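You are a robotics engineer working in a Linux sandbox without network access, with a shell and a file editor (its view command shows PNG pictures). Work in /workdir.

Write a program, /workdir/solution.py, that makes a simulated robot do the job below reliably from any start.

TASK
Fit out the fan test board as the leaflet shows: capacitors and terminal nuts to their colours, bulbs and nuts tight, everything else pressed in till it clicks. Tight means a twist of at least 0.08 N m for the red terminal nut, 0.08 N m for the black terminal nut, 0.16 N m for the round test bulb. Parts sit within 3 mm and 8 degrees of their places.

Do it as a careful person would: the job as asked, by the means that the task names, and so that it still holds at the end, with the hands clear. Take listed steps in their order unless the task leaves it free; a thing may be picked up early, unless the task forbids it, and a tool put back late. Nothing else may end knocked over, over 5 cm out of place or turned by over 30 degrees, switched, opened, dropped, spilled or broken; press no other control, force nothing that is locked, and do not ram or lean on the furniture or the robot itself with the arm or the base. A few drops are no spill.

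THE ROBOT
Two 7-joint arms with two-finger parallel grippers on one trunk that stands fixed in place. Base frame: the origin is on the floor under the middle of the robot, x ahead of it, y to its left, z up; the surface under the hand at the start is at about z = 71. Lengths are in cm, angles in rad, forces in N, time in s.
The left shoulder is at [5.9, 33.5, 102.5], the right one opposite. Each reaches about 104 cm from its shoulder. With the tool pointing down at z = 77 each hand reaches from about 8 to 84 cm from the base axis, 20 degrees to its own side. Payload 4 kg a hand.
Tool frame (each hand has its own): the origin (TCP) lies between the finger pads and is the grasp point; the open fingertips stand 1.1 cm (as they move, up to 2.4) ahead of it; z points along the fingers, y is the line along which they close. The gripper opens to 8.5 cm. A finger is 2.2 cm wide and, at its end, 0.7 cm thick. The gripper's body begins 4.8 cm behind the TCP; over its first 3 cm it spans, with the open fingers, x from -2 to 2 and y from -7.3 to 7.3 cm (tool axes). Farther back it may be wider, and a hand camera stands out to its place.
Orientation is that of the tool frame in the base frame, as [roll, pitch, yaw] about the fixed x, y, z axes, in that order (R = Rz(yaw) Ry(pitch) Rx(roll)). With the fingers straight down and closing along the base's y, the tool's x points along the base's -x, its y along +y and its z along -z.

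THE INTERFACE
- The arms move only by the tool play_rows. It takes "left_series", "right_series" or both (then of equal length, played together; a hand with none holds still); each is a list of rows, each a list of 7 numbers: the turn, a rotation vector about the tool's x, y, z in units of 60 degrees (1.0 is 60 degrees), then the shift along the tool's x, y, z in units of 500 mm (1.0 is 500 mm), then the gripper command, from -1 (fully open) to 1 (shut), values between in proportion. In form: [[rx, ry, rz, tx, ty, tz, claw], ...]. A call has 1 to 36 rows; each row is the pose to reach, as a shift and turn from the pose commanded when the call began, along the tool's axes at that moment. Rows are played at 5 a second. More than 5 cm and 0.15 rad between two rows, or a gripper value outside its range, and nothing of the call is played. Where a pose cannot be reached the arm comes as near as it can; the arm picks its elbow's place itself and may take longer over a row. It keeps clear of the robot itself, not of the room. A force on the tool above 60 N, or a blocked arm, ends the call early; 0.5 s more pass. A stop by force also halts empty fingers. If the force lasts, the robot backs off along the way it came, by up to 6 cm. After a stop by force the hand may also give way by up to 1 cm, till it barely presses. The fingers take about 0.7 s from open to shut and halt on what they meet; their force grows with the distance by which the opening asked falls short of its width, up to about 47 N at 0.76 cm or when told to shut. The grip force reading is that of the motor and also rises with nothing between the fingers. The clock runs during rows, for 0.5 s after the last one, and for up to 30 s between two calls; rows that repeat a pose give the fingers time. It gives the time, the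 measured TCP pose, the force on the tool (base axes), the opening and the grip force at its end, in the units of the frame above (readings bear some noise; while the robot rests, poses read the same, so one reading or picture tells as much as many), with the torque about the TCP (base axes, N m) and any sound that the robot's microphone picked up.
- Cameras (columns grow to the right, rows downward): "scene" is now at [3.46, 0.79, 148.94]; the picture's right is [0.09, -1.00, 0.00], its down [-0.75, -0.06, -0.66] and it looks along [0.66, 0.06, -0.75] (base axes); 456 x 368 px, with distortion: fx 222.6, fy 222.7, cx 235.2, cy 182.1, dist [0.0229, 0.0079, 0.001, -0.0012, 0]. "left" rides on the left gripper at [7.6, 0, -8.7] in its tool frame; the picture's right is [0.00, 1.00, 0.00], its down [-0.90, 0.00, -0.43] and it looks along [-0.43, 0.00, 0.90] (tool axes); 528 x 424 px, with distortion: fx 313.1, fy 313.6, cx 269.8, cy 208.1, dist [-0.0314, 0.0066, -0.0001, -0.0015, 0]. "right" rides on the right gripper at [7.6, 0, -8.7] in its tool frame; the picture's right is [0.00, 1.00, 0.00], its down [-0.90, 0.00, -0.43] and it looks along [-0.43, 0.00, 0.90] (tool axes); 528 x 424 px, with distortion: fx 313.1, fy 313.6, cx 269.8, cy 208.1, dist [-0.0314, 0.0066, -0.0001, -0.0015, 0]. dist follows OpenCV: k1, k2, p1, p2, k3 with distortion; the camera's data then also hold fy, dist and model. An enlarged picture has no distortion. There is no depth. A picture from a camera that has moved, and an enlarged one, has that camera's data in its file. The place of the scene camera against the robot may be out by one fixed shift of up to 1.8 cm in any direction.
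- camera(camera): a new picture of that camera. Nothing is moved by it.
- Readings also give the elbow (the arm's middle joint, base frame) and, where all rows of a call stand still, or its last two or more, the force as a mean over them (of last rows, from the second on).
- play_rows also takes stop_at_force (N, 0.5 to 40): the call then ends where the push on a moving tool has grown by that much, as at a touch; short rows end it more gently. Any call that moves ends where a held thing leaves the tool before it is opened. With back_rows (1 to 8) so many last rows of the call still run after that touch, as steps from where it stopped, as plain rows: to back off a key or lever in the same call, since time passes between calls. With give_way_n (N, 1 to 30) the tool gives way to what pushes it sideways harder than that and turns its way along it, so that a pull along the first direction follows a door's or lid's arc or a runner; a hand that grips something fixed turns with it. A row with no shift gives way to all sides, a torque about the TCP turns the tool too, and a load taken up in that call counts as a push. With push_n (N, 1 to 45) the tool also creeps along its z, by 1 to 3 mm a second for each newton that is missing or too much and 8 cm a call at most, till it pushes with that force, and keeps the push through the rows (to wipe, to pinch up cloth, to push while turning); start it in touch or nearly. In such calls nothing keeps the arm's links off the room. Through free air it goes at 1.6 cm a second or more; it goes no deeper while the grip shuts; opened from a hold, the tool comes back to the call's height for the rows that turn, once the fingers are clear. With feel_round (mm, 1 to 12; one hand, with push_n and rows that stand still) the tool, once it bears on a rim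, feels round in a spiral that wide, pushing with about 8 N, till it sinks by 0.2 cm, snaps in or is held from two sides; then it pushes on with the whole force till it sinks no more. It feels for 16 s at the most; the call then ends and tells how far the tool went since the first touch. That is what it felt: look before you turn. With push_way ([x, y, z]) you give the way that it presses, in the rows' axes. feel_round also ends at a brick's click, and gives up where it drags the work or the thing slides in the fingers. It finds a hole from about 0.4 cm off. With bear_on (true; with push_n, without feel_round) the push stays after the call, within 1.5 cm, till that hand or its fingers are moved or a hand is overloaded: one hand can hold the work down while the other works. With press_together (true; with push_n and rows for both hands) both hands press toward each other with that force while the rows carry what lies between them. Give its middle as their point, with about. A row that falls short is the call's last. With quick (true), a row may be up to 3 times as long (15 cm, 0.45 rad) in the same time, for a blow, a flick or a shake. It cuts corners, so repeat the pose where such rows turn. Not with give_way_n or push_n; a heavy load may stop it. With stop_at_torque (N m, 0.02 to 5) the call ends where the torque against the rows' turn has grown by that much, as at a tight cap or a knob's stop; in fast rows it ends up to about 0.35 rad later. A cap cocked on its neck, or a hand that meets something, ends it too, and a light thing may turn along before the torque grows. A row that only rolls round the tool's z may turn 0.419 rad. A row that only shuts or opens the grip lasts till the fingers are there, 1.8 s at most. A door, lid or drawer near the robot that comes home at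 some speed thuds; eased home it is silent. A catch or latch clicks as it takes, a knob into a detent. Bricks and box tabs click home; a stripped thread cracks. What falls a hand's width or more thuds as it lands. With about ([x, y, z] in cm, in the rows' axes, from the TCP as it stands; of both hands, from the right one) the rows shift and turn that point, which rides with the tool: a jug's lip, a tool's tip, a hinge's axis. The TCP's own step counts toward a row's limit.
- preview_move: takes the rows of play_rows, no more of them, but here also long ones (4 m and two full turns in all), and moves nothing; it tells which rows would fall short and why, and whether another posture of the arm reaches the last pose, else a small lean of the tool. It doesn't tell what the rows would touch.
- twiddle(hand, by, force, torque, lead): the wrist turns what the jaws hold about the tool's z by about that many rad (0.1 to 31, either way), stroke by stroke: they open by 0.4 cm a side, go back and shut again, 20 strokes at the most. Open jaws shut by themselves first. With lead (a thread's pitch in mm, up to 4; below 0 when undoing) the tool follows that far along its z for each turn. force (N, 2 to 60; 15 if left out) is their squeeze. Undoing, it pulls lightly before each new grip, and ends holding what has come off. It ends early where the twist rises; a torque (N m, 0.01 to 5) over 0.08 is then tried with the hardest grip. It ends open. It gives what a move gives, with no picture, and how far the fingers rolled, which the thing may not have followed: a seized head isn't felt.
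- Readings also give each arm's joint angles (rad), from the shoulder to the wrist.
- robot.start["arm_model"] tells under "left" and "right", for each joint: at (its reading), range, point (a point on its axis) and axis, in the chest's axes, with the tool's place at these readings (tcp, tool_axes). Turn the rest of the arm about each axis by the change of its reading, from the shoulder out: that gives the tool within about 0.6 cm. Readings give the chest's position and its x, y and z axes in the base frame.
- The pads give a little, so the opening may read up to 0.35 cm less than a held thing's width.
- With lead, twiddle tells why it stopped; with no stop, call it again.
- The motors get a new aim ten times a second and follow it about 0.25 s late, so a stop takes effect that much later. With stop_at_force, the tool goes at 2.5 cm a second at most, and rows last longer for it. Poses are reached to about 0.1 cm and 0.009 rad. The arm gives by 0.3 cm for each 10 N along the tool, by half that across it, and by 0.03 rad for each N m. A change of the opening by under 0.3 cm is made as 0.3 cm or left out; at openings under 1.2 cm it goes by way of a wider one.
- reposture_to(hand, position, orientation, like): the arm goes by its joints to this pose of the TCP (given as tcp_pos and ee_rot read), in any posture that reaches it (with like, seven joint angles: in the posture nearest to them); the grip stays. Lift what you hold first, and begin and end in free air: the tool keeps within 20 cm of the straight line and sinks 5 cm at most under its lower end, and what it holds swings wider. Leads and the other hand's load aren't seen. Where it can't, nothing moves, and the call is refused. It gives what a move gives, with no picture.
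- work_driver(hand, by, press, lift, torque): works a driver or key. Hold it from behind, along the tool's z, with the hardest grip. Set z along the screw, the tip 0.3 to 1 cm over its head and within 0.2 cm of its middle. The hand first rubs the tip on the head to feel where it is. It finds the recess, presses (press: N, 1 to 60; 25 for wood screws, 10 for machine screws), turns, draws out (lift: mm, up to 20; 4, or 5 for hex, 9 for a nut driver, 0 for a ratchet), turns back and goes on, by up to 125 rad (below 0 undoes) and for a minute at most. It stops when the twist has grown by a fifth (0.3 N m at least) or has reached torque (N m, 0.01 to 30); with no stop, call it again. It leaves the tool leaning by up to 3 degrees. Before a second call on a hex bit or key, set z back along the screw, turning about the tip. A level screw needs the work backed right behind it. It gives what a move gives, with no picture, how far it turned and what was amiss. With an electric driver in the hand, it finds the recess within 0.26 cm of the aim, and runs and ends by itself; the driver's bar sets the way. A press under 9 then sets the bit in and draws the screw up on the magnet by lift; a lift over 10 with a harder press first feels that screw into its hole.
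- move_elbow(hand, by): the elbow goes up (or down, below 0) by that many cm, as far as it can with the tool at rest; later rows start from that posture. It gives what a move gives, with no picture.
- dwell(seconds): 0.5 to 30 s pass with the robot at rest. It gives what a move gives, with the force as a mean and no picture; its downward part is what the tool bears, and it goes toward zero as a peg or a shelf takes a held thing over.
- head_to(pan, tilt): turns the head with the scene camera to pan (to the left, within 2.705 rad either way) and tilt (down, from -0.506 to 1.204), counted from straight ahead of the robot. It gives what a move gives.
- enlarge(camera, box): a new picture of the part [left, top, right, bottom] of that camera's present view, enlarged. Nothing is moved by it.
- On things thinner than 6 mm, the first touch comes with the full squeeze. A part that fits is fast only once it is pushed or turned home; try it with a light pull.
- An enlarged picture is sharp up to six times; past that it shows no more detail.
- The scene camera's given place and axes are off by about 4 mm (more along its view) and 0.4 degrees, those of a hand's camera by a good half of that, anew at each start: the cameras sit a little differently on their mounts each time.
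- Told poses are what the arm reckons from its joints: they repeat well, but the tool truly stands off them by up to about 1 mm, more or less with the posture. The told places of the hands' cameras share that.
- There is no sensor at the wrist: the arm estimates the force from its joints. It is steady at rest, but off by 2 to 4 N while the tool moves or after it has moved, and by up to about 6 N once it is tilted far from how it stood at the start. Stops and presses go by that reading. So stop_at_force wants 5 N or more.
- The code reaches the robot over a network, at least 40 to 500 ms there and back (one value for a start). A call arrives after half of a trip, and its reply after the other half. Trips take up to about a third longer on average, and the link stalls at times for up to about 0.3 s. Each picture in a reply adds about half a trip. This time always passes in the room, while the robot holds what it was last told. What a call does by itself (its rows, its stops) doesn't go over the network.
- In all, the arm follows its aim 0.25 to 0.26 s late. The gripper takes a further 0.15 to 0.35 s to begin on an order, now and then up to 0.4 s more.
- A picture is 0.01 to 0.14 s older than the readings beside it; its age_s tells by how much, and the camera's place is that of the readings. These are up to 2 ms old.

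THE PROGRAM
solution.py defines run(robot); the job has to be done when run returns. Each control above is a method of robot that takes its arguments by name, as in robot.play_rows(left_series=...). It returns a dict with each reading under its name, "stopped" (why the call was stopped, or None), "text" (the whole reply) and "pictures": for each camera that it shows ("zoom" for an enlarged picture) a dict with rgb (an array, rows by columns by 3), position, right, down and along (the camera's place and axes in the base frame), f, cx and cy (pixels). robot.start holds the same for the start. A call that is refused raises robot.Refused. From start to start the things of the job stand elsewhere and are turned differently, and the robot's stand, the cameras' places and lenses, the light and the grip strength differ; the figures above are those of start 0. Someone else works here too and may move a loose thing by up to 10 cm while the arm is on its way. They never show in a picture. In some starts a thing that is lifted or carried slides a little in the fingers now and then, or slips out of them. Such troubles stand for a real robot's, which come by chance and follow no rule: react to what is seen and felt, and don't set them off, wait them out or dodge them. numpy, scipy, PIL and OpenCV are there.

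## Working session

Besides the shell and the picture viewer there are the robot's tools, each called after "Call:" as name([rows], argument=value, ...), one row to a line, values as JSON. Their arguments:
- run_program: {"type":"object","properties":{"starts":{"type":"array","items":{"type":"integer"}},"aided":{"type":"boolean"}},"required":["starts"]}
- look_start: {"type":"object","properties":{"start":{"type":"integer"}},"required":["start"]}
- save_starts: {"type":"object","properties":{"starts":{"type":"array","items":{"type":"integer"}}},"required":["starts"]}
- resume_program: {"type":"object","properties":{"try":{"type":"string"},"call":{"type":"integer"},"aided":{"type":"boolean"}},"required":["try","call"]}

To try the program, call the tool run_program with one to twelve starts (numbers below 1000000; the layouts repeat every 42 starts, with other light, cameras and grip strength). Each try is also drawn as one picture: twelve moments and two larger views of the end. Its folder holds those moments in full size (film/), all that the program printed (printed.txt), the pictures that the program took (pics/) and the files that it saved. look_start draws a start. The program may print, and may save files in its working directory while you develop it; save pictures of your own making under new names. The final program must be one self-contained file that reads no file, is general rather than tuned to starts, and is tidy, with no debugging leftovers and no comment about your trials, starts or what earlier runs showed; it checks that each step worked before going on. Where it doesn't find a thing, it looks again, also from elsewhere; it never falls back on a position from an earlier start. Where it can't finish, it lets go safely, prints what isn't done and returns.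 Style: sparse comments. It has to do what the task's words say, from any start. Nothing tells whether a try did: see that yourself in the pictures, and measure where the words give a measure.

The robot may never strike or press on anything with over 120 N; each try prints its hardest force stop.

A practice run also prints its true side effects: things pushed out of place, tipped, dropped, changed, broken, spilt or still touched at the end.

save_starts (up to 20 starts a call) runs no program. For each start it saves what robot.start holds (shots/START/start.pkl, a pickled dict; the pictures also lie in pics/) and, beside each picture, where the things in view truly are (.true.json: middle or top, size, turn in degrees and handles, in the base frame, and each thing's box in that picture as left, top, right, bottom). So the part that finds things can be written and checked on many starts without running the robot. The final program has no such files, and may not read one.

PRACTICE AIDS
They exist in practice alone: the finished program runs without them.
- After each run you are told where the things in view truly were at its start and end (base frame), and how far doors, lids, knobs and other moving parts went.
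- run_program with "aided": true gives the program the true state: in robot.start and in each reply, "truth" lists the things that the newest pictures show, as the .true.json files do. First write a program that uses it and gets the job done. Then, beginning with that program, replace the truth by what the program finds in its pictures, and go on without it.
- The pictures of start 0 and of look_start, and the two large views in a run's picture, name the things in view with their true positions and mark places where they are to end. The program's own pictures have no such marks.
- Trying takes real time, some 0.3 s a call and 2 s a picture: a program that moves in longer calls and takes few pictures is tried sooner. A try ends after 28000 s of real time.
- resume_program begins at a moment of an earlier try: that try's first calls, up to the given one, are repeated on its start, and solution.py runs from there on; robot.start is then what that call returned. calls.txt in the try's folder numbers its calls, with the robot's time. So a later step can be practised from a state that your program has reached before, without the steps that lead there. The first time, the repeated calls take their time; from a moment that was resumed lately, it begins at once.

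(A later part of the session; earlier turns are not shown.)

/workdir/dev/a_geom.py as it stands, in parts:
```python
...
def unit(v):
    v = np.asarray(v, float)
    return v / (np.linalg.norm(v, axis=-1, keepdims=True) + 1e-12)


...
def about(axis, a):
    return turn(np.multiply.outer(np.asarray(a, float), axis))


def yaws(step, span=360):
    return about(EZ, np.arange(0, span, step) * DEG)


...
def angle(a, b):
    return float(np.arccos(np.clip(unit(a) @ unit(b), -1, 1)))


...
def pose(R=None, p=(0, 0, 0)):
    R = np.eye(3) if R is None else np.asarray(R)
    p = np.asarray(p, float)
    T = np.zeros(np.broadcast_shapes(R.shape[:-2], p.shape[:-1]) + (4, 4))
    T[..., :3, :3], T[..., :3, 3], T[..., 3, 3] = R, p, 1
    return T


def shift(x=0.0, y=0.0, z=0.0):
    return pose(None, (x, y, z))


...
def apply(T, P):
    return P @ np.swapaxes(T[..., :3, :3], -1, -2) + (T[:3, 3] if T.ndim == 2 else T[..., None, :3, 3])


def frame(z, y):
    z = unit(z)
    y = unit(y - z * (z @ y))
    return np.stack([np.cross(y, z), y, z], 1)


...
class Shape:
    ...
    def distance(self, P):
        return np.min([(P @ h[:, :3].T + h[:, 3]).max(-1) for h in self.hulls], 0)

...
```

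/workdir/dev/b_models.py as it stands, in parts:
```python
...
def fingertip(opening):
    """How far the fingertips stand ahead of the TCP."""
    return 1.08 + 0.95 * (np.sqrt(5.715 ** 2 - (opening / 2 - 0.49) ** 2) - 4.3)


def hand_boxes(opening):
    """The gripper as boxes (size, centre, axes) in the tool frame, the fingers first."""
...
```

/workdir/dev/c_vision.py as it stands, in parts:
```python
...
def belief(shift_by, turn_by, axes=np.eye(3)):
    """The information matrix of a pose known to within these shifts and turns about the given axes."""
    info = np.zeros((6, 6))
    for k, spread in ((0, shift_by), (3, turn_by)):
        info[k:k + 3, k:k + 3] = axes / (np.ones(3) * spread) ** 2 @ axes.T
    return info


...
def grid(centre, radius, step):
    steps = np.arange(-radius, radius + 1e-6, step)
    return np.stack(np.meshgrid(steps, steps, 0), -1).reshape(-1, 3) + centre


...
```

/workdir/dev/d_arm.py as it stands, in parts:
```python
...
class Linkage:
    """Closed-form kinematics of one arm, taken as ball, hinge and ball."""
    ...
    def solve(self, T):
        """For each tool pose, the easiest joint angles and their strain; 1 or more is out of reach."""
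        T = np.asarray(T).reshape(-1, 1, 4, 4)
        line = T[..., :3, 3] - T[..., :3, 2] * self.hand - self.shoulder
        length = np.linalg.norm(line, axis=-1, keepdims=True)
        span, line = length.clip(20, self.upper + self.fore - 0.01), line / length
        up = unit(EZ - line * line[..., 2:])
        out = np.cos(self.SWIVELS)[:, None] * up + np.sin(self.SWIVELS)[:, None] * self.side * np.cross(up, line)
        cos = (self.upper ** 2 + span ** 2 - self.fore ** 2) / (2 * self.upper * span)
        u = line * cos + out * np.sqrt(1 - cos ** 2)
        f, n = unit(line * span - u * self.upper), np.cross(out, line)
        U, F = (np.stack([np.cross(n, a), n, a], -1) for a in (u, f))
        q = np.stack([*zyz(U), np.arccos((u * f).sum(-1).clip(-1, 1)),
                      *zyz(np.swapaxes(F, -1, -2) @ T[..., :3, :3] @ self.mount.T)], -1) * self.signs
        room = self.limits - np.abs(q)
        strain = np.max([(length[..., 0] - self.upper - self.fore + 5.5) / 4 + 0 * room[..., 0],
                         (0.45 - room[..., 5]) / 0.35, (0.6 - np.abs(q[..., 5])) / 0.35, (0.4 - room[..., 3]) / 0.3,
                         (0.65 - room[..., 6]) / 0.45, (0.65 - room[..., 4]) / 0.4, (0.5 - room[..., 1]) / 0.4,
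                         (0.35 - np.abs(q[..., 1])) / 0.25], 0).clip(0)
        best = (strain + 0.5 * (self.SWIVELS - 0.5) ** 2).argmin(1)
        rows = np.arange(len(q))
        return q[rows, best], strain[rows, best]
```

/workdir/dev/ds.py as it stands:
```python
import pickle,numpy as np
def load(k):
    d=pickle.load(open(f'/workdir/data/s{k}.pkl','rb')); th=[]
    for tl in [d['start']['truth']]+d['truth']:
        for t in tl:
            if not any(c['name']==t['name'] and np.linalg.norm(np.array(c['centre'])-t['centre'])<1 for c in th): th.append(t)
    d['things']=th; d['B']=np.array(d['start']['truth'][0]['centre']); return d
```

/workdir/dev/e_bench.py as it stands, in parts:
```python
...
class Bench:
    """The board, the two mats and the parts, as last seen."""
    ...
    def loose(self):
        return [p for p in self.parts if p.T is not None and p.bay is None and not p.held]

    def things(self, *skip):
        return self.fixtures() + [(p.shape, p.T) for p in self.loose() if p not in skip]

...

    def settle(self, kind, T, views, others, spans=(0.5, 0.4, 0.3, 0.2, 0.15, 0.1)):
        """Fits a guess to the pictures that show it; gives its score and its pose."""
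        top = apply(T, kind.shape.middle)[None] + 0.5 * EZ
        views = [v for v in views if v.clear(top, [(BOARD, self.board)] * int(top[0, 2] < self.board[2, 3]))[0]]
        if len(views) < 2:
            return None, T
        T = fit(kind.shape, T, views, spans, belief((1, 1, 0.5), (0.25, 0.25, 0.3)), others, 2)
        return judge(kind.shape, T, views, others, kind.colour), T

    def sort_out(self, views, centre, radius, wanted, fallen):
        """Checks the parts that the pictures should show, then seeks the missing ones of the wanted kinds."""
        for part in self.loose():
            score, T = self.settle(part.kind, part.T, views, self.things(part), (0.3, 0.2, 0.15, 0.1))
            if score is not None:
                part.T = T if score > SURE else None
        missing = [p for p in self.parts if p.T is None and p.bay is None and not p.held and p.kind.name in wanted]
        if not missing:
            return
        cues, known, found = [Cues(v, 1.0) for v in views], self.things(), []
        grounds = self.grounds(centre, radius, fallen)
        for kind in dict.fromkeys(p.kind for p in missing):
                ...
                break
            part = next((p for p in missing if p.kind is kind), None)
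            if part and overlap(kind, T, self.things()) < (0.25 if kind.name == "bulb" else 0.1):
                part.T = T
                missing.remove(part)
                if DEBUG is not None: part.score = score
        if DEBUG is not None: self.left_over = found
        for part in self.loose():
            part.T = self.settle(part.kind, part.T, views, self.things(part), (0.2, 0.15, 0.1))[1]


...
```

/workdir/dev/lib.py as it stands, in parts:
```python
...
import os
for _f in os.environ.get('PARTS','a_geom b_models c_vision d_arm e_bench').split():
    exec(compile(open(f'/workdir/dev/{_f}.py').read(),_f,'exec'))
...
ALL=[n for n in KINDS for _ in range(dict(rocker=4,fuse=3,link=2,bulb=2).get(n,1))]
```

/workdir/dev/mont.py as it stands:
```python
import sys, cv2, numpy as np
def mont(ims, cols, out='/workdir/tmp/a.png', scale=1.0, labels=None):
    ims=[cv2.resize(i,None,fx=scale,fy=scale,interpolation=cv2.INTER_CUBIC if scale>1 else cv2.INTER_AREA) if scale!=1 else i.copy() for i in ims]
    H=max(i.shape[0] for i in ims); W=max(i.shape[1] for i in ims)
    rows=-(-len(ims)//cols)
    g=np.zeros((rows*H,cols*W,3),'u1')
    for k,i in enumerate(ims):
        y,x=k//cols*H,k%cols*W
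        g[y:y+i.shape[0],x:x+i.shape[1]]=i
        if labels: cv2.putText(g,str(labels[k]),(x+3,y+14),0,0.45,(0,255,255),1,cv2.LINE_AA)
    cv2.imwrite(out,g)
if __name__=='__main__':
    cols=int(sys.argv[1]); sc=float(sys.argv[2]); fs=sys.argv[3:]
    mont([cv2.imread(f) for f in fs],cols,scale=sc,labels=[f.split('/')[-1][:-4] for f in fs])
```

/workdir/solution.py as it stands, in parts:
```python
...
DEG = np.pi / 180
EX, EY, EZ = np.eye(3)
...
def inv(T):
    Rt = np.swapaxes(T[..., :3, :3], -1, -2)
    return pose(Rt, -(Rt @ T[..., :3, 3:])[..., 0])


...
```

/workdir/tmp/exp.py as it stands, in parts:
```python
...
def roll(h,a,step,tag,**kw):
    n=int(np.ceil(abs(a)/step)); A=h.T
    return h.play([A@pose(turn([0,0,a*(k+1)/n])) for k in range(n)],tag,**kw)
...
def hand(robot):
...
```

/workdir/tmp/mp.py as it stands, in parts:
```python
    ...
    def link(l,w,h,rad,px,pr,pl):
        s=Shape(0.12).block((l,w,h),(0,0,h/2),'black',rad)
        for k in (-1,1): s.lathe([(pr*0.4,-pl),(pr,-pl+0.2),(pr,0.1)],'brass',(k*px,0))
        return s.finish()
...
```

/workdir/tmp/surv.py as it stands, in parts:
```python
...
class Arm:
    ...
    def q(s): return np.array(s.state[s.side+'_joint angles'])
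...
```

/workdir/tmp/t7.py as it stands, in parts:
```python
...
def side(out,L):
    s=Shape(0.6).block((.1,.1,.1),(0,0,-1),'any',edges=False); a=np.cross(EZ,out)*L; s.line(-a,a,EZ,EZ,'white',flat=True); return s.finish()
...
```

View /workdir/tmp/a.png

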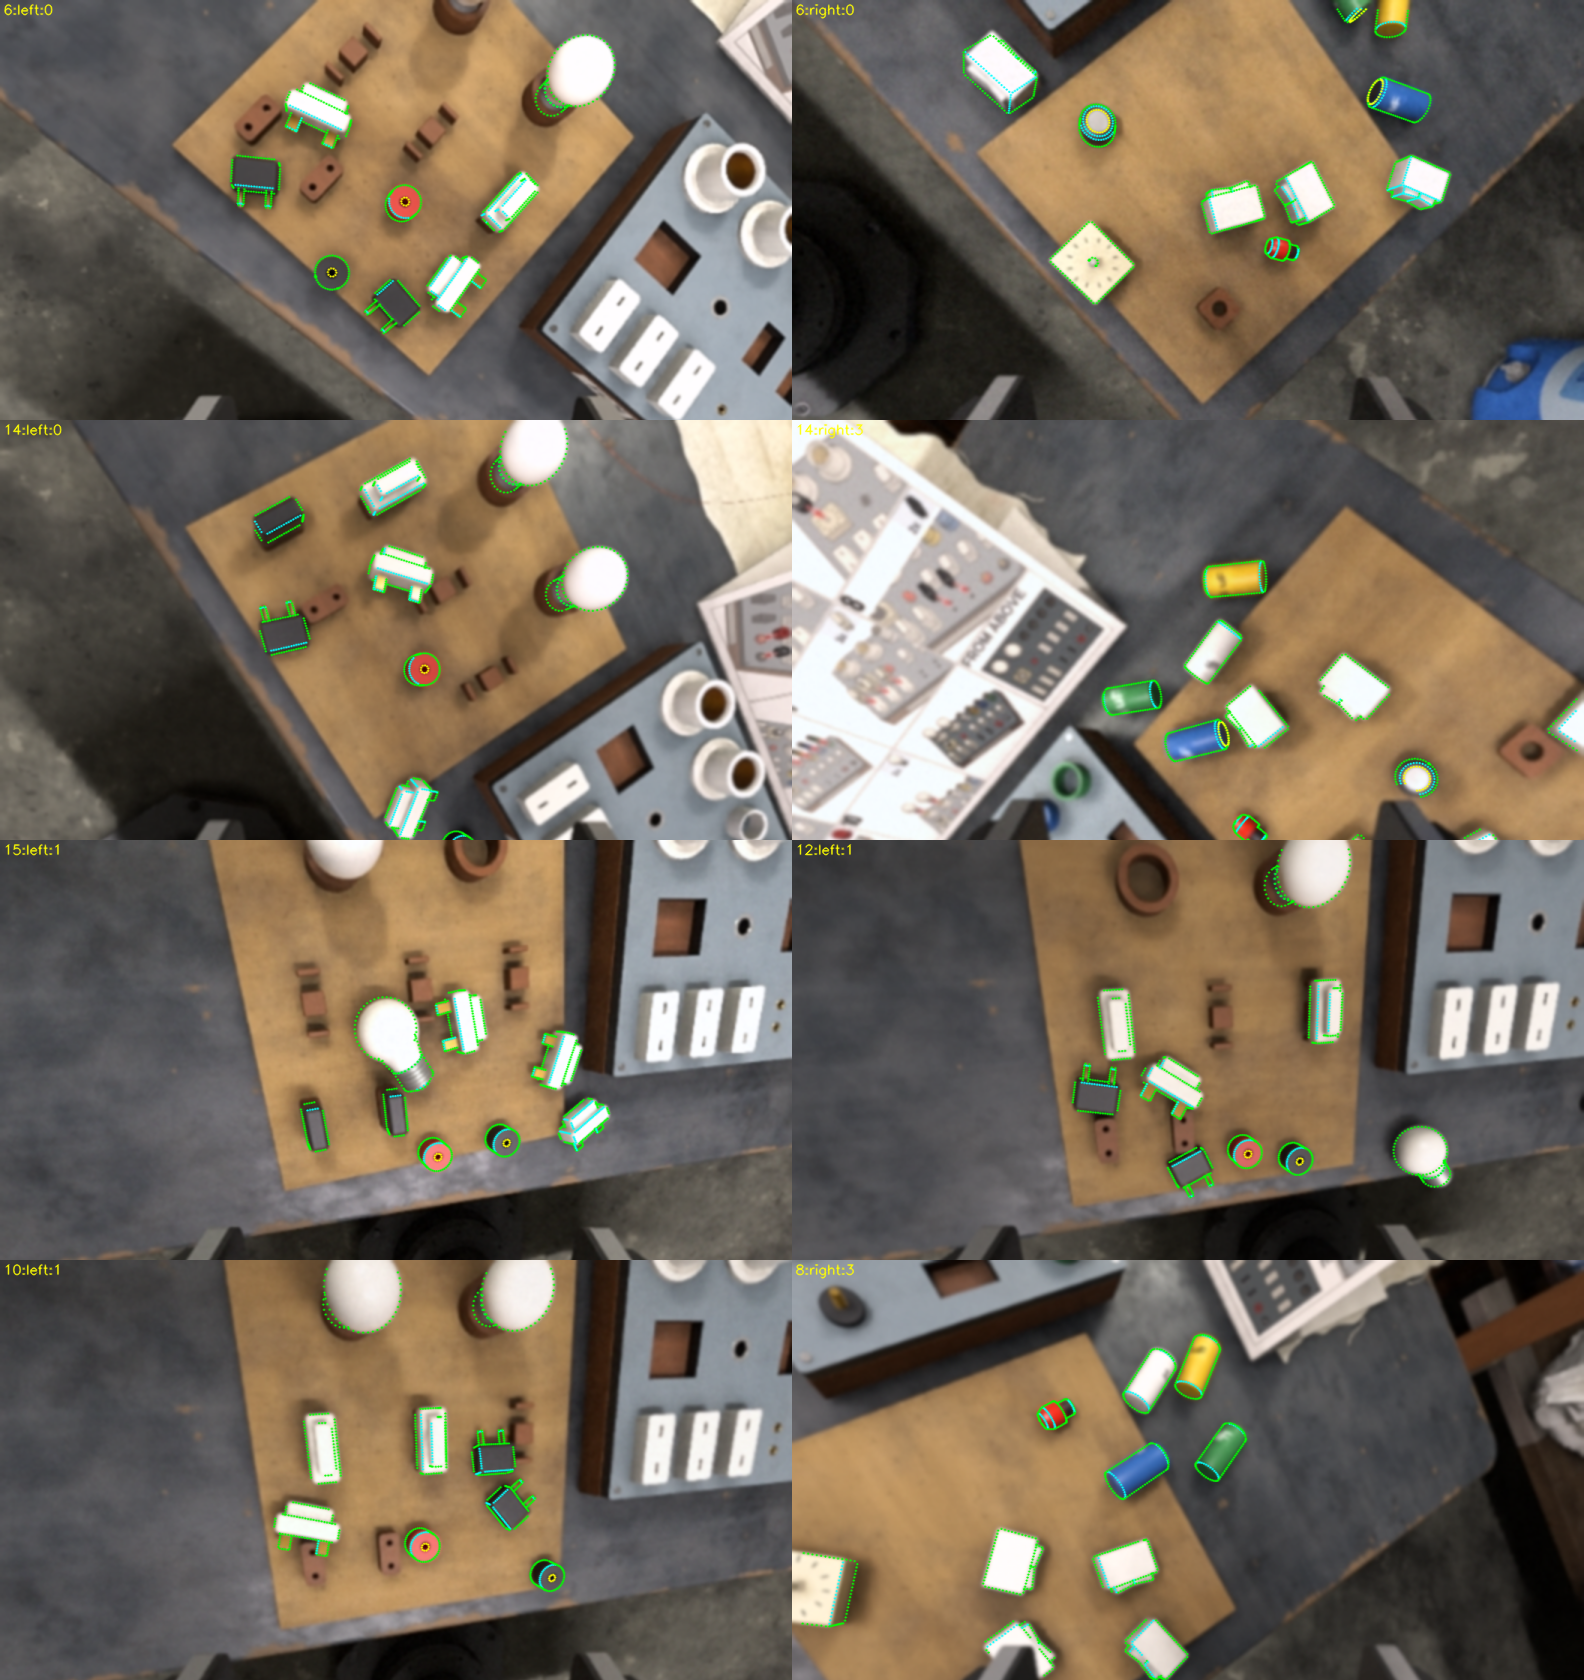

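```bash
cd /workdir; python3 - <<'E'
s=open('dev/e_bench.py').read()
s=s.replace('''    def settle(self, kind, T, views, others, spans=(0.5, 0.4, 0.3, 0.2, 0.15, 0.1)):''','''    def settle(self, kind, T, views, others, rough=True):''')
s=s.replace('''        T = fit(kind.shape, T, views, spans, belief((1, 1, 0.5), (0.25, 0.25, 0.3)), others, 2)
''','''        if rough:
            T = fit(kind.shape, T, views, (0.45, 0.35, 0.25), belief((1, 1, 0.1), (0.025, 0.025, 0.3)), others, 3)
        T = fit(kind.shape, T, views, (0.3, 0.2, 0.15, 0.1), belief((1, 1, 0.4), (0.15, 0.15, 0.3)), others, 2)
''').replace("self.things(part), (0.3, 0.2, 0.15, 0.1))","self.things(part), False)").replace("self.things(part), (0.2, 0.15, 0.1))","self.things(part), False)")
open('dev/e_bench.py','w').write(s)
s=open('dev/d_arm.py').read()
s=s.replace("(self.SWIVELS - 0.5) ** 2","(self.SWIVELS - 0.1) ** 2")
open('dev/d_arm.py','w').write(s)
E
cat > dev/f_plan.py <<'E'


# ---------------------------------------------------------------- grasps and routes

@functools.lru_cache(None)
def hand_cloud(width, slack):
    """Points on the hand when its fingers stand slack off a part of this width; the coarsest come first."""
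    corners, rest = [], []
    boxes = hand_boxes(width + 2 * slack)
    for k, (size, centre, R) in enumerate(boxes + hand_boxes(width)[0:12:6]):
        finger, pad = k < 12 or k >= len(boxes), k % 6 < 2 and k < 12 or k >= len(boxes)
        half = size / 2 + (0 if pad else 0.15 if finger else 0.5)
        counts = np.ceil(2 * half / (0.45 if pad else 1.1 if finger else 2.6)).astype(int) + 1
        steps = np.array(list(itertools.product(*[np.linspace(-1, 1, n) for n in counts])))
        outer = (np.abs(steps) == 1).sum(1)
        P = centre + steps * half @ R.T
        shown = (P[:, 2] > -21) & (P[:, 2] > -0.5 if k >= len(boxes) else True)
        corners.append(P[shown & (outer == 3)])
        rest.append(P[shown & (outer < 3) & (outer >= (2 if finger else 1))])
    return np.float32(np.vstack(corners + rest))


def hand_distance(width, P):
    """How far the points, given in the tool frame, keep from the hand."""
    P = np.float32(P)
    P[..., 1] = np.abs(P[..., 1])
    return np.min([(np.abs((P - np.float32(c)) @ np.float32(R)) - np.float32(size / 2)).max(-1).min(-1)
                   for size, c, R in hand_boxes(width)[6:]], 0)


class Relief:
    """A height map of the bench, also grown sideways by some margins."""

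    CELL, SIZE = 0.1, np.array([800, 1300])
    MARGINS = ((0.1, 0.12, np.inf), (0.3, 0.2, 1.2), (0.55, 0.25, 0.35))

    def __init__(self, bench, *skip):
        self.corner = bench.origin[:2, 3] - (32, 62)
        self.top = np.full(self.SIZE, bench.table, np.float32)
        for shape, T in bench.things(*skip):
            for planes, corners in zip(shape.hulls, shape.corners):
                V, n = (apply(T, corners)[:, :2] - self.corner) / self.CELL, planes[:, :3] @ T[:3, :3].T
                low, high = (np.int32(v).clip(0, self.SIZE - 1) for v in (V.min(0), V.max(0) + 2))
                x, y = (self.corner[k] + self.CELL * np.arange(low[k], high[k]) - T[k, 3] for k in (0, 1))
                roof, floor = np.full((2, len(x), len(y)), 999.0) * [[[1]], [[-1]]]
                for (a, b, c), d in zip(n, planes[:, 3]):
                    z = T[2, 3] - (a * x[:, None] + b * y + d) / (c if abs(c) > 1e-4 else 1e-4)
                    np.minimum(roof, z, roof) if c > -1e-4 else np.maximum(floor, z, floor)
                cells = self.top[low[0]:high[0], low[1]:high[1]]
                np.maximum(cells, np.where(roof >= floor, roof, 0), cells, casting="unsafe")
        self.layers = [cv2.dilate(self.top, cv2.getStructuringElement(cv2.MORPH_ELLIPSE, (2 * round(r / self.CELL) + 1,) * 2))
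                       for r, _, _ in self.MARGINS]
        self.wide = cv2.dilate(self.top, np.ones((31, 31), np.uint8))

    def cells(self, P):
        i, j = (np.int32((P[..., k] - np.float32(self.corner[k])) / self.CELL + 0.5).clip(0, self.SIZE[k] - 1) for k in (0, 1))
        return i * int(self.SIZE[1]) + j

    def crowding(self, T, cloud):
        """The cost of how near the cloud comes to things at each pose; infinite if it touches."""
        cost = np.zeros(len(T))
        for k in range(0, len(T), 400):
            P = apply(np.float32(T[k:k + 400]), cloud)
            cells = self.cells(P)
            for layer, (_, above, price) in reversed(list(zip(self.layers, self.MARGINS))):
                cost[k:k + 400][(P[..., 2] < layer.take(cells) + above).any(1)] = price
        return cost

    def lift(self, T, cloud, room=1.5):
        """How far each pose has to rise to pass over everything with room to spare."""
        P = apply(np.float32(T), cloud)
        return (self.wide.take(self.cells(P)) + room - P[..., 2]).max(-1).clip(0)


class Grasps:
    """Tool poses in a part's frame, with the width between the pads and how poor each hold is."""

    def __init__(self, G, width, flaw):
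        self.G, self.width, self.flaw = (np.array(a, float) for a in (G, width, flaw))

    def __getitem__(self, k):
        return Grasps(self.G[k], self.width[k], self.flaw[k])

    def __len__(self):
        return len(self.G)


# Per pair of faces: closing axis, width, height of their middle, half extents, least share under the pads, flaw.
JAWS = {"rocker": [(EX, 4.0, 1.3, (0, 1.05, 1.25), 0, 0), (EY, 2.2, 1.3, (1.95, 0, 1.25), 0, 0),
                   (EZ, 3.1, 1.55, (1.0, 0.8, 0), 0.6, 2.5)],
        "regulator": [(EX, 4.0, 1.3, (0, 2.15, 1.25), 0, 0), (EY, 4.4, 1.3, (1.95, 0, 1.25), 0, 0)],
        "knob": [(EY, 2.54, 0.85, (0, 0, 0.75), 0.5, 0), (EZ, 1.8, 0.9, (0.8, 0.8, 0), 0.5, 1)],
        "lens": [(EY, 1.7, 1.5, (0, 0, 0.5), 0.6, 0), (EY, 1.2, 0.5, (0, 0, 0.4), 0.6, 0.3)],
        "capacitor": [(EY, 2.4, 2.2, (0, 0, 2.2), 0.2, 0), (EZ, 4.6, 2.3, (0.8, 0.8, 0), 0.6, 1)],
        "fuse": [(EX, 4.6, 0.7, (0, 0.7, 0.4), 0.6, 0), (EY, 2.0, 0.7, (2.0, 0, 0.4), 0.3, 0),
                 (EY, 1.2, 1.75, (1.4, 0, 0.35), 0.45, 0.6), (EZ, 3.5, 0.65, (1.1, 0.3, 0), 0.8, 3.5)],
        "link": [(EX, 3.2, 1.1, (0, 0.45, 0.85), 0.45, 0), (EY, 1.4, 1.1, (1.35, 0, 0.85), 0.25, 0),
                 (EZ, 3.5, 0.45, (1.0, 0.3, 0), 0.9, 3.5)],
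        "nut": [(EY, 2.44, 0.8, (0, 0, 0.8), 0.45, 0), (EZ, 1.6, 0.8, (0.8, 0.8, 0), 0.5, 1)],
        "bulb": [(EY, 4.5, 5.35, (0.7, 0, 0.7), 1, 0), (EY, 2.6, 1.4, (0, 0, 0.9), 0.6, 0)]}


@functools.lru_cache(None)
def grasps_of(family):
    shape, found = next(k.shape for k in KINDS.values() if k.family == family), []
    for axis, width, height, half, least, flaw in JAWS[family]:
        patch = np.unique(np.array(list(itertools.product(np.linspace(-1, 1, 13), repeat=3))) * half, axis=0)
        tip, own = fingertip(width), []
        fingers = np.array(list(itertools.product(np.linspace(-1.2, 1.2, 9), (width / 2, -width / 2),
                                                  tip + 0.1 - np.arange(0, 4, 0.3))))
        fingers = np.vstack([fingers, hand_cloud(width, 0.0)[:120]])
        for a in np.arange(0, 360, 15) * DEG:
            R = frame(about(axis, a) @ (EX if axis is EZ else -EZ), axis)
            u, _, v = (patch @ R).T
            for depth, aside in itertools.product((0.6, 0.85, 1.1, 1.4, 1.8, 2.3), (0, 0.45, 0.9, 1.35, -0.45, -0.9, -1.35)):
                within = np.abs(u - aside) < 1.06
                front = v[within].min(initial=9) + depth
                under = within & (v < front)
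                if under.mean() >= max(least, 0.01) and front < v.max() + 0.9:
                    G = pose(R, height * EZ + R @ (aside, 0, front - tip))
                    if shape.distance(apply(G, fingers)).min() > -0.04:
                        own.append((G, np.hypot(u[under].std(), v[under].std()),
                                    0.3 * abs(u[under].mean() - aside) + 0.1 * abs(aside) + 0.15 / (front - v[under].mean())))
        firmest = min(0.7, max(o[1] for o in own))
        found += [(G, width, flaw + off + 2 * max(0, 1 - firm / firmest) ** 2) for G, firm, off in own]
    return Grasps(*zip(*found))


class Step:
    """A move with a part: what to do, by which arm, with which grasp, where; and the cost of its whole route."""

    def __init__(self, cost=np.inf, action=None, arm=None, grasp=None, T=None, slack=0.5, route=""):
        self.cost, self.action, self.arm, self.grasp, self.T, self.slack = cost, action, arm, grasp, T, slack
        self.route = route

    def __lt__(self, other):
        return self.cost < other.cost


GAZE = np.array([-0.43, 0, 0.903])
HANDOVER, SET_DOWN = 2.2, 2.6


def straight_up(T):
    """The way out from between a tool's fingers that is nearest to upward."""
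    y = T[..., :3, 1]
    return unit(EZ - y * y[..., 2:])


def hold_costs(arm, relief, poses, grasps, lean=50, care=1.0, slacks=(0.5, 0.28)):
    """The cost of each grasp on the part at each pose, and the slack that the fingers may have there."""
    T = poses[:, None] @ grasps.G
    tilt, slant = np.arccos(-T[..., 2, 2].clip(-1, 1)) / DEG, np.arccos(-(T[..., 2, :3] @ GAZE).clip(-1, 1)) / DEG
    cost = grasps.flaw + care * (0.6 * (tilt / 40) ** 2 + 0.5 * ((slant - 40).clip(0) / 25) ** 2) + 4 * T[..., 2, 1] ** 2
    cost[(tilt > lean) | (np.abs(T[..., 2, 1]) > 0.55)] = np.inf
    slack, use = np.zeros(cost.shape), np.isfinite(cost)
    if use.any():
        strain = arm.link.solve(T[use])[1]
        cost[use] += np.where(strain < 0.85, 1.3 * strain ** 2, np.inf)
    for width in np.unique(grasps.width):
        use = np.isfinite(cost) & (grasps.width == width)
        U, crowd, room = T[use], np.full(use.sum(), np.inf), np.zeros(use.sum())
        for k, s in enumerate(slacks):
            cloud, todo = hand_cloud(width, s), np.nonzero(crowd > 0.7 * k)[0]
            todo = todo[np.isfinite(relief.crowding(U[todo], cloud[:160]))]
            price = relief.crowding(U[todo], cloud) + 0.7 * k
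            aslant = np.abs(U[todo, 2, 1]) > 0.1
            above = U[todo[aslant]]
            above[:, :3, 3] += 1.2 * straight_up(above)
            price[aslant] += relief.crowding(above, cloud)
            better = price < crowd[todo]
            crowd[todo[better]], room[todo[better]] = price[better], s
        cost[use] += crowd
        slack[use] = room
    return cost, slack


def relay(kind, givers, giving, takers, taking):
    """The cheapest way to pass the part between two hands: the cost, the giver's index and the taker's grasp."""
    twins = kind.twins[::6] if kind.round else kind.twins
    i, j = (np.argsort(c)[:n][np.isfinite(np.sort(c)[:n])] for c, n in ((giving, 90), (taking, 90)))
    i, j, k = (a.ravel() for a in np.meshgrid(i, j, np.arange(len(twins))))
    offset = inv(givers.G[i]) @ twins[k] @ takers.G[j]
    apart = np.arccos(offset[:, 2, 2].clip(-1, 1)) / DEG
    bound = giving[i] + taking[j] + HANDOVER + ((apart - 115) / 70) ** 2
    order = np.array([n for n in np.argsort(bound) if apart[n] > 74], int)
    best = np.inf, None, None
    for batch in np.split(order, np.arange(250, len(order), 250)):
        if not len(batch) or bound[batch[0]] > best[0] - 0.1:
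            break
        for a, b in set(zip(givers.width[i[batch]], takers.width[j[batch]])):
            n, cloud = batch[(givers.width[i[batch]] == a) & (takers.width[j[batch]] == b)], hand_cloud(b, 0.45)
            n = n[hand_distance(a, apply(offset[n], cloud[:160])) > 0.2][:40]
            if len(n):
                room = hand_distance(a, apply(offset[n], cloud))
                cost = np.where(room > 0.2, bound[n] + 3 * (0.6 - room).clip(0), np.inf)
                m = n[cost.argmin()]
                if cost.min() < best[0]:
                    best = cost.min(), i[m], Grasps(twins[k[m]] @ takers.G[j[m]], b, takers.flaw[j[m]])
    return best


class Planner:
    """Finds the cheapest route for a part: straight in, through the other hand, or by way of a free spot."""

    def __init__(self, arms, bench, part, job):
        self.arms, self.bench, self.kind, self.job = arms, bench, part.kind, job
        self.relief, self.grasps = Relief(bench, part), grasps_of(part.kind.family)
        self.ends = {}

    def other(self, arm):
        return self.arms[self.arms[0] is arm]

    def seating(self, arm, grasps):
        """The cost of fitting the part with each grasp, and the best of the poses that come to the same."""
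        poses, family = self.bench.board @ self.job.seat @ self.kind.twins, self.kind.family
        cost = hold_costs(arm, self.relief, poses, grasps, 9 if family == "nut" else 47, 2.0, (0.35,))[0]
        pinch = grasps.G[:, :3, 3] + grasps.G[:, :3, 2] * (fingertip(grasps.width) - 0.7)[:, None]
        cost += grasps.flaw + 0.8 * np.linalg.norm(pinch[:, :2], axis=1)
        if family in ("nut", "bulb"):
            ahead = np.mean([np.roll(cost, k, 0).clip(None, 12) for k in range(7)], 0)
            cost = np.where(np.isfinite(np.roll(cost, 3, 0)), (cost + ahead) / 2, np.inf)
        return cost.min(0), poses[cost.argmin(0)]

    def free_spots(self):
        """Level places with nothing near, the handiest first."""
        spots = [apply(self.bench.board, np.array([-6.8, -2.5, 0]))]
        spots += [apply(self.bench.origin, np.array([x, y, 0])) for y in (0, -5, 5, -10, 10, -23, 23, -30, 30)
                  for x in ((-15.3,) if abs(y) < 15 else (-12, -6, 0))]
        for spot in spots:
            heights = self.relief.top.take(self.relief.cells(grid(spot, self.kind.shape.reach + 0.7, 0.15)))
            if np.ptp(heights) < 0.1:
                yield np.array([*spot[:2], heights.max()])

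    def resting(self, rest):
        """The part in this rest at the handiest free spot, in twelve turns."""
        spot, shape = next(self.free_spots(), None), self.kind.shape
        if spot is None:
            return np.zeros((0, 4, 4))
        R = yaws(30) @ rest
        return pose(R, spot + EZ * ((shape.middle - shape.points) @ rest[2]).max() - R @ shape.middle)

    @functools.cached_property
    def seat_costs(self):
        return {arm: self.seating(arm, self.grasps)[0] for arm in self.arms}

    @functools.cached_property
    def stands(self):
        """Where the part may be stood upright, and the cost of going on from there."""
        poses = self.resting(UPRIGHT)[:12 * (self.kind.family in ("rocker", "regulator", "knob", "capacitor", "nut"))]
        onward = np.full(len(poses), np.inf)
        for arm in self.arms:
            good = np.argsort(self.seat_costs[arm])[:40]
            cost = hold_costs(arm, self.relief, poses, self.grasps[good], slacks=(0.5,))[0] + self.seat_costs[arm][good]
            onward = np.minimum(onward, cost.min(1))
        return poses, SET_DOWN + (np.minimum(onward, np.roll(onward, 6)) if not self.kind.round else
                                  np.full(len(poses), onward.min(initial=np.inf)))

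    def standing(self, arm, grasps):
        poses, onward = self.stands
        if not len(poses):
            return np.full(len(grasps), np.inf), np.zeros((len(grasps), 4, 4))
        cost = hold_costs(arm, self.relief, poses, grasps, 47, 1.5, (0.5,))[0] + onward[:, None]
        return cost.min(0), poses[cost.argmin(0)]

    def ending(self, arm):
        """For each grasp, the cost of going on without another handover."""
        if arm not in self.ends:
            cost = self.seat_costs[arm].copy()
            if cost.min() > SET_DOWN + self.seat_costs[self.other(arm)].min() - 1:
                firm = np.nonzero(self.grasps.flaw < 0.8)[0]
                cost[firm] = np.minimum(cost[firm], self.standing(arm, self.grasps[firm])[0])
            self.ends[arm] = cost
        return self.ends[arm]

    def onward(self, arm, grasps, costs):
        """Of these grasps at these costs, the one with the cheapest route: its index and the step that follows."""
        other = self.other(arm)
        cost, poses = self.seating(arm, grasps)
        k = (cost + costs).argmin()
        best = Step(cost[k] + costs[k], "insert", arm, grasps[k], poses[k], route="insert"), k
        if best[0].cost > costs.min() + SET_DOWN + 0.5:
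            cost, poses = self.standing(arm, grasps)
            k = (cost + costs).argmin()
            best = min(best, (Step(cost[k] + costs[k], "set down", arm, grasps[k], poses[k], route="stand"), k))
        if best[0].cost > costs.min() + HANDOVER + 0.5:
            cost, k, taken = relay(self.kind, grasps, costs, self.grasps, self.ending(other))
            best = min(best, (Step(cost, "hand over", other, taken, route="hand"), k))
        if best[0].cost > costs.min() + 2 * HANDOVER + self.ending(arm).min() + 1.5:
            level = np.round(self.grasps.G[:, 2, 2], 2)
            middle = [np.where((level == z) & (self.grasps.width == w), self.grasps.flaw, np.inf).argmin()
                      for z in (1, 0.87, 0.5, 0) for w in np.unique(self.grasps.width)]
            for m in set(middle):
                between_hands = self.grasps[[m]]
                cost, k, taken = relay(self.kind, grasps, costs, between_hands, between_hands.flaw)
                if cost + HANDOVER < best[0].cost:
                    cost = relay(self.kind, between_hands, np.array([cost]), self.grasps, self.ending(arm))[0]
                    best = min(best, (Step(cost, "hand over", other, taken, route="hand2"), k))
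        return best

    def picks(self, arm, T):
        """The ways for an arm to take the part where it lies."""
        if self.kind.round and abs(T[2, 2]) < 0.995:
            T = pose(frame(T[:3, 2], np.cross(EZ, T[:3, 2])), T[:3, 3])
        poses = T @ self.kind.twins
        cost, slack = hold_costs(arm, self.relief, poses, self.grasps)
        twin = cost.argmin(0)
        cost, slack = cost.min(0), slack[twin, np.arange(len(twin))]
        use = np.argsort(cost)[:min(150, np.isfinite(cost).sum())]
        return self.grasps[use], cost[use], poses[twin[use]], slack[use]

    def from_rest(self, T):
        best = Step()
        for arm in self.arms:
            grasps, costs, poses, slack = self.picks(arm, T)
            if len(costs) and costs.min() < best.cost:
                step, k = self.onward(arm, grasps, costs)
                if step < best:
                    best = Step(step.cost, "pick", arm, grasps[k], poses[k], slack[k], step.route)
        return best

    def meeting(self, giver, held, taker, taken):
        """Where to hold the part so that the other hand can take it."""
        zs = held.G[:3, 2], taken.G[:3, 2]
        own = frame(zs[0] - zs[1], zs[0] + zs[1] + 1e-3 * held.G[:3, 0])
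        lines = [about(EZ, a * DEG) @ about(EX, b * DEG) @ EY * -giver.link.side for a in (-30, 0, 30) for b in (-20, 0, 20)]
        R = (np.array([frame(line, -EZ) for line in lines])[:, None] @ yaws(20)).reshape(-1, 3, 3) @ own.T
        R = R[np.maximum(R[:, 2] @ zs[0], R[:, 2] @ zs[1]) < 0.15]
        spots = apply(self.bench.origin, np.array([(x, y, 4) for x in (-9, -2) for y in (-23, -11, 0, 11, 23)]))
        T = pose(R, spots[:, None] - R @ self.kind.shape.middle).reshape(-1, 4, 4)
        hands = (giver, held, (0, 7)), (taker, taken, (0, 13))

        def strain(T):
            worst = np.array([arm.link.solve(T @ g.G @ shift(z=-back))[1] for arm, g, backs in hands for back in backs])
            return np.where(worst.max(0) < 0.85, (worst ** 2).sum(0), np.inf)

        T = T[np.argsort(strain(T))[:200]]
        T[:, 2, 3] += np.max([self.relief.lift(T @ g.G @ shift(z=-back), hand_cloud(float(g.width), 0.5))
                              for _, g, backs in hands for back in backs], 0)
        centre = apply(T, self.kind.shape.middle[None])[:, 0]
        below = self.relief.top.take(self.relief.cells(centre))
        cost = strain(T) + 0.06 * (centre[:, 2] - below) + 0.4 * (below > self.bench.table + 3)
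        return T[cost.argmin()] if np.isfinite(cost.min()) else None


class Job:
    """A place on the board: which kind goes there, its pose when home, and its height when it first meets the rim."""

    def __init__(self, name, x, y, home, rim):
        self.kind, self.seat, self.rim = KINDS[name], shift(x, y, home), rim
        self.part, self.done = None, False


def jobs():
    """The steps of the leaflet, in order."""
    return [*[Job("rocker", 0, y, -1.1, 0) for y in BAYS], Job("regulator", 0, 11.2, -1.1, 0),
            Job("knob", 0, 11.2, 1.6, 2.7), Job("lens", 0, 5, -1.0, 0),
            *[Job(c + " capacitor", ROW, y, 0, 1.4) for c, y in zip(RING_COLOURS, BAYS)],
            *[Job("fuse", -ROW, y, 1.4, 2.5) for y in FUSE_BAYS], *[Job("link", -ROW, y, 0, 1.3) for y in BAYS[:2]],
            *[Job(c + " nut", -ROW, y, 0.7, 2.1) for c, y in zip(("red", "black"), BAYS[2:])],
            *[Job("bulb", ROW, y, 0.8, 2.95) for y in SOCKETS]]
E
sed -i "s/d_arm e_bench'/d_arm e_bench f_plan'/" dev/lib.py
cat > tmp/t10.py <<'E'
exec(open('/workdir/dev/lib.py').read())
class A:
    def __init__(s,D,side): s.side=side; s.link=Linkage(D['start']['arm_model'][side],np.array(D['start']['chest position']))
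def tilt(T): return int(angle(T[:3,2],-EZ)/DEG+.5)
t=time.time(); print({f:len(grasps_of(f)) for f in JAWS},time.time()-t,len(hand_cloud(2.,.5)))
for k in map(int,sys.argv[1:]):
    D=load(k); d=pickle.load(open(f'/workdir/data/b{k}.pkl','rb')); b=Bench(ALL); b.board=b.origin=d['board']; b.mats=d['mats']; arms=[A(D,'left'),A(D,'right')]; t=time.time(); out=[]
    for p,T in zip(b.parts,d['T']): p.T=T
    for job in jobs():
        c=[p for p in b.loose() if p.kind is job.kind]
        if not c: continue
        c.sort(key=lambda p:-min([np.linalg.norm(p.centre-q.centre) for q in b.loose() if q is not p]+[9]))
        for p in c:
            pl=Planner(arms,b,p,job); s=pl.from_rest(p.T)
            if s.action: break
        txt=f'{job.kind.name[:4]}[{s.cost:.1f}]'
        for n in range(8):
            if not s.action: txt+='FAIL'; break
            if s.action=='pick': arm,g=s.arm,s.grasp; txt+=f' {arm.side[0].upper()}{tilt(s.T@g.G)}'+('*' if s.slack<.4 else '')
            elif s.action=='hand over':
                M=pl.meeting(arm,g,s.arm,s.grasp); txt+=f' h{angle(g.G[:3,2],s.grasp.G[:3,2])/DEG:.0f}'+('NOMEET' if M is None else ''); arm,g=s.arm,s.grasp
            elif s.action=='set down': txt+=f' s{tilt(s.T@g.G)}'; s=pl.from_rest(s.T); continue
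            else: txt+=f' i{tilt(s.T@g.G)}'; break
            s=pl.onward(arm,Grasps([g.G],[g.width],[g.flaw]),np.zeros(1))[0]
            if not np.isfinite(s.cost): s=Step()
        p.bay=job.seat; out.append(txt)
    print(k,D['B'][:2],f'{time.time()-t:.0f}s',' | '.join(out),flush=True)
E
(python3 tmp/t5.py 0 1 2 3 4 5 6 7 8 9 > tmp/o1.txt &  python3 tmp/t5.py 10 11 12 13 14 15 16 17 18 19 > tmp/o2.txt; wait); cat tmp/o1.txt tmp/o2.txt | grep -o -E '^[0-9]+ |[a-z]+[0-9]+/[0-9]+\([^ ]*|[a-z]+ MISSING' | tr '\n' ' '; python3 tmp/t10.py 0 10
```

```text
0  1  2  3  4  5  6  bulb MISSING 7  whi59/38(t85:90) lin44/34(t96:90) bul73/12(d0.4)(t8:0) 8  whi65/37(d0.4) gre49/25(d0.7) bul43/15(d0.6) 9  10  lin47/33(t85:90) 11  bul64/0(d0.4)(t6:0) bul49/24(d0.4) 12  13  yel42/38(t95:90) 14  lin39/27(t84:90) 15  len39/21(t84:90) whi43/33(t96:90) 16  lin30/23(t96:90) 17  18  19  gre51/19(d0.4) {'rocker': 2182, 'regulator': 2016, 'knob': 826, 'lens': 477, 'capacitor': 1030, 'fuse': 1049, 'link': 1110, 'nut': 850, 'bulb': 195} 1.545227289199829 923
0 [60.5 -1. ] 7s rock[3.4] R19 h105 i0 | rock[3.4] R1 h90 i0 | rock[3.7] R1 h90 i0 | rock[0.8] R0 i0 | regu[1.0] R1 i0 | knob[1.2] L24 i0 | lens[5.9] R3* h90 i0 | whit[5.9] R15 h75 i15 | yell[4.0] R1 h90 i15 | blue[4.4] R4 h90 i15 | gree[6.9] R15 h116 i30 | fuse[4.4] L28 h120 i0 | fuse[1.4] L1 i0 | fuse[1.4] L1 i0 | link[3.4] L0 h90 i0 | link[3.4] R17 h105 i0 | red [1.1] L0 i0 | blac[1.1] L1 i0 | bulb[0.5] L5 i0 | bulb[3.3] L30 i45
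10 [ 70.5 -11. ] 7s rock[4.5] R7 h116 i30 | rock[4.9] R1 h90 i30 | rock[6.8] R44 i45 | rock[6.3] R1 h90 s15 R0 i0 | regu[1.5] R13 i15 | knob[1.5] R13 i15 | lens[6.0] R12 h90 i15 | whit[7.0] R30 h116 i30 | yell[6.6] R45 i45 | blue[8.2] R19 h101 i45 | gree[8.7] R30 h116 s30 R15 i15 | fuse[1.7] L2 i0 | fuse[3.5] L4 h105 i0 | fuse[1.4] L2 i0 | link[4.2] L1 h90 i0 | link[7.6] L8 h90 i0 | red [4.8] L1 s0 R0 i0 | blac[1.4] R0 i0 | bulb[2.5] R35 i30 | bulb[2.6] L27 i30
```

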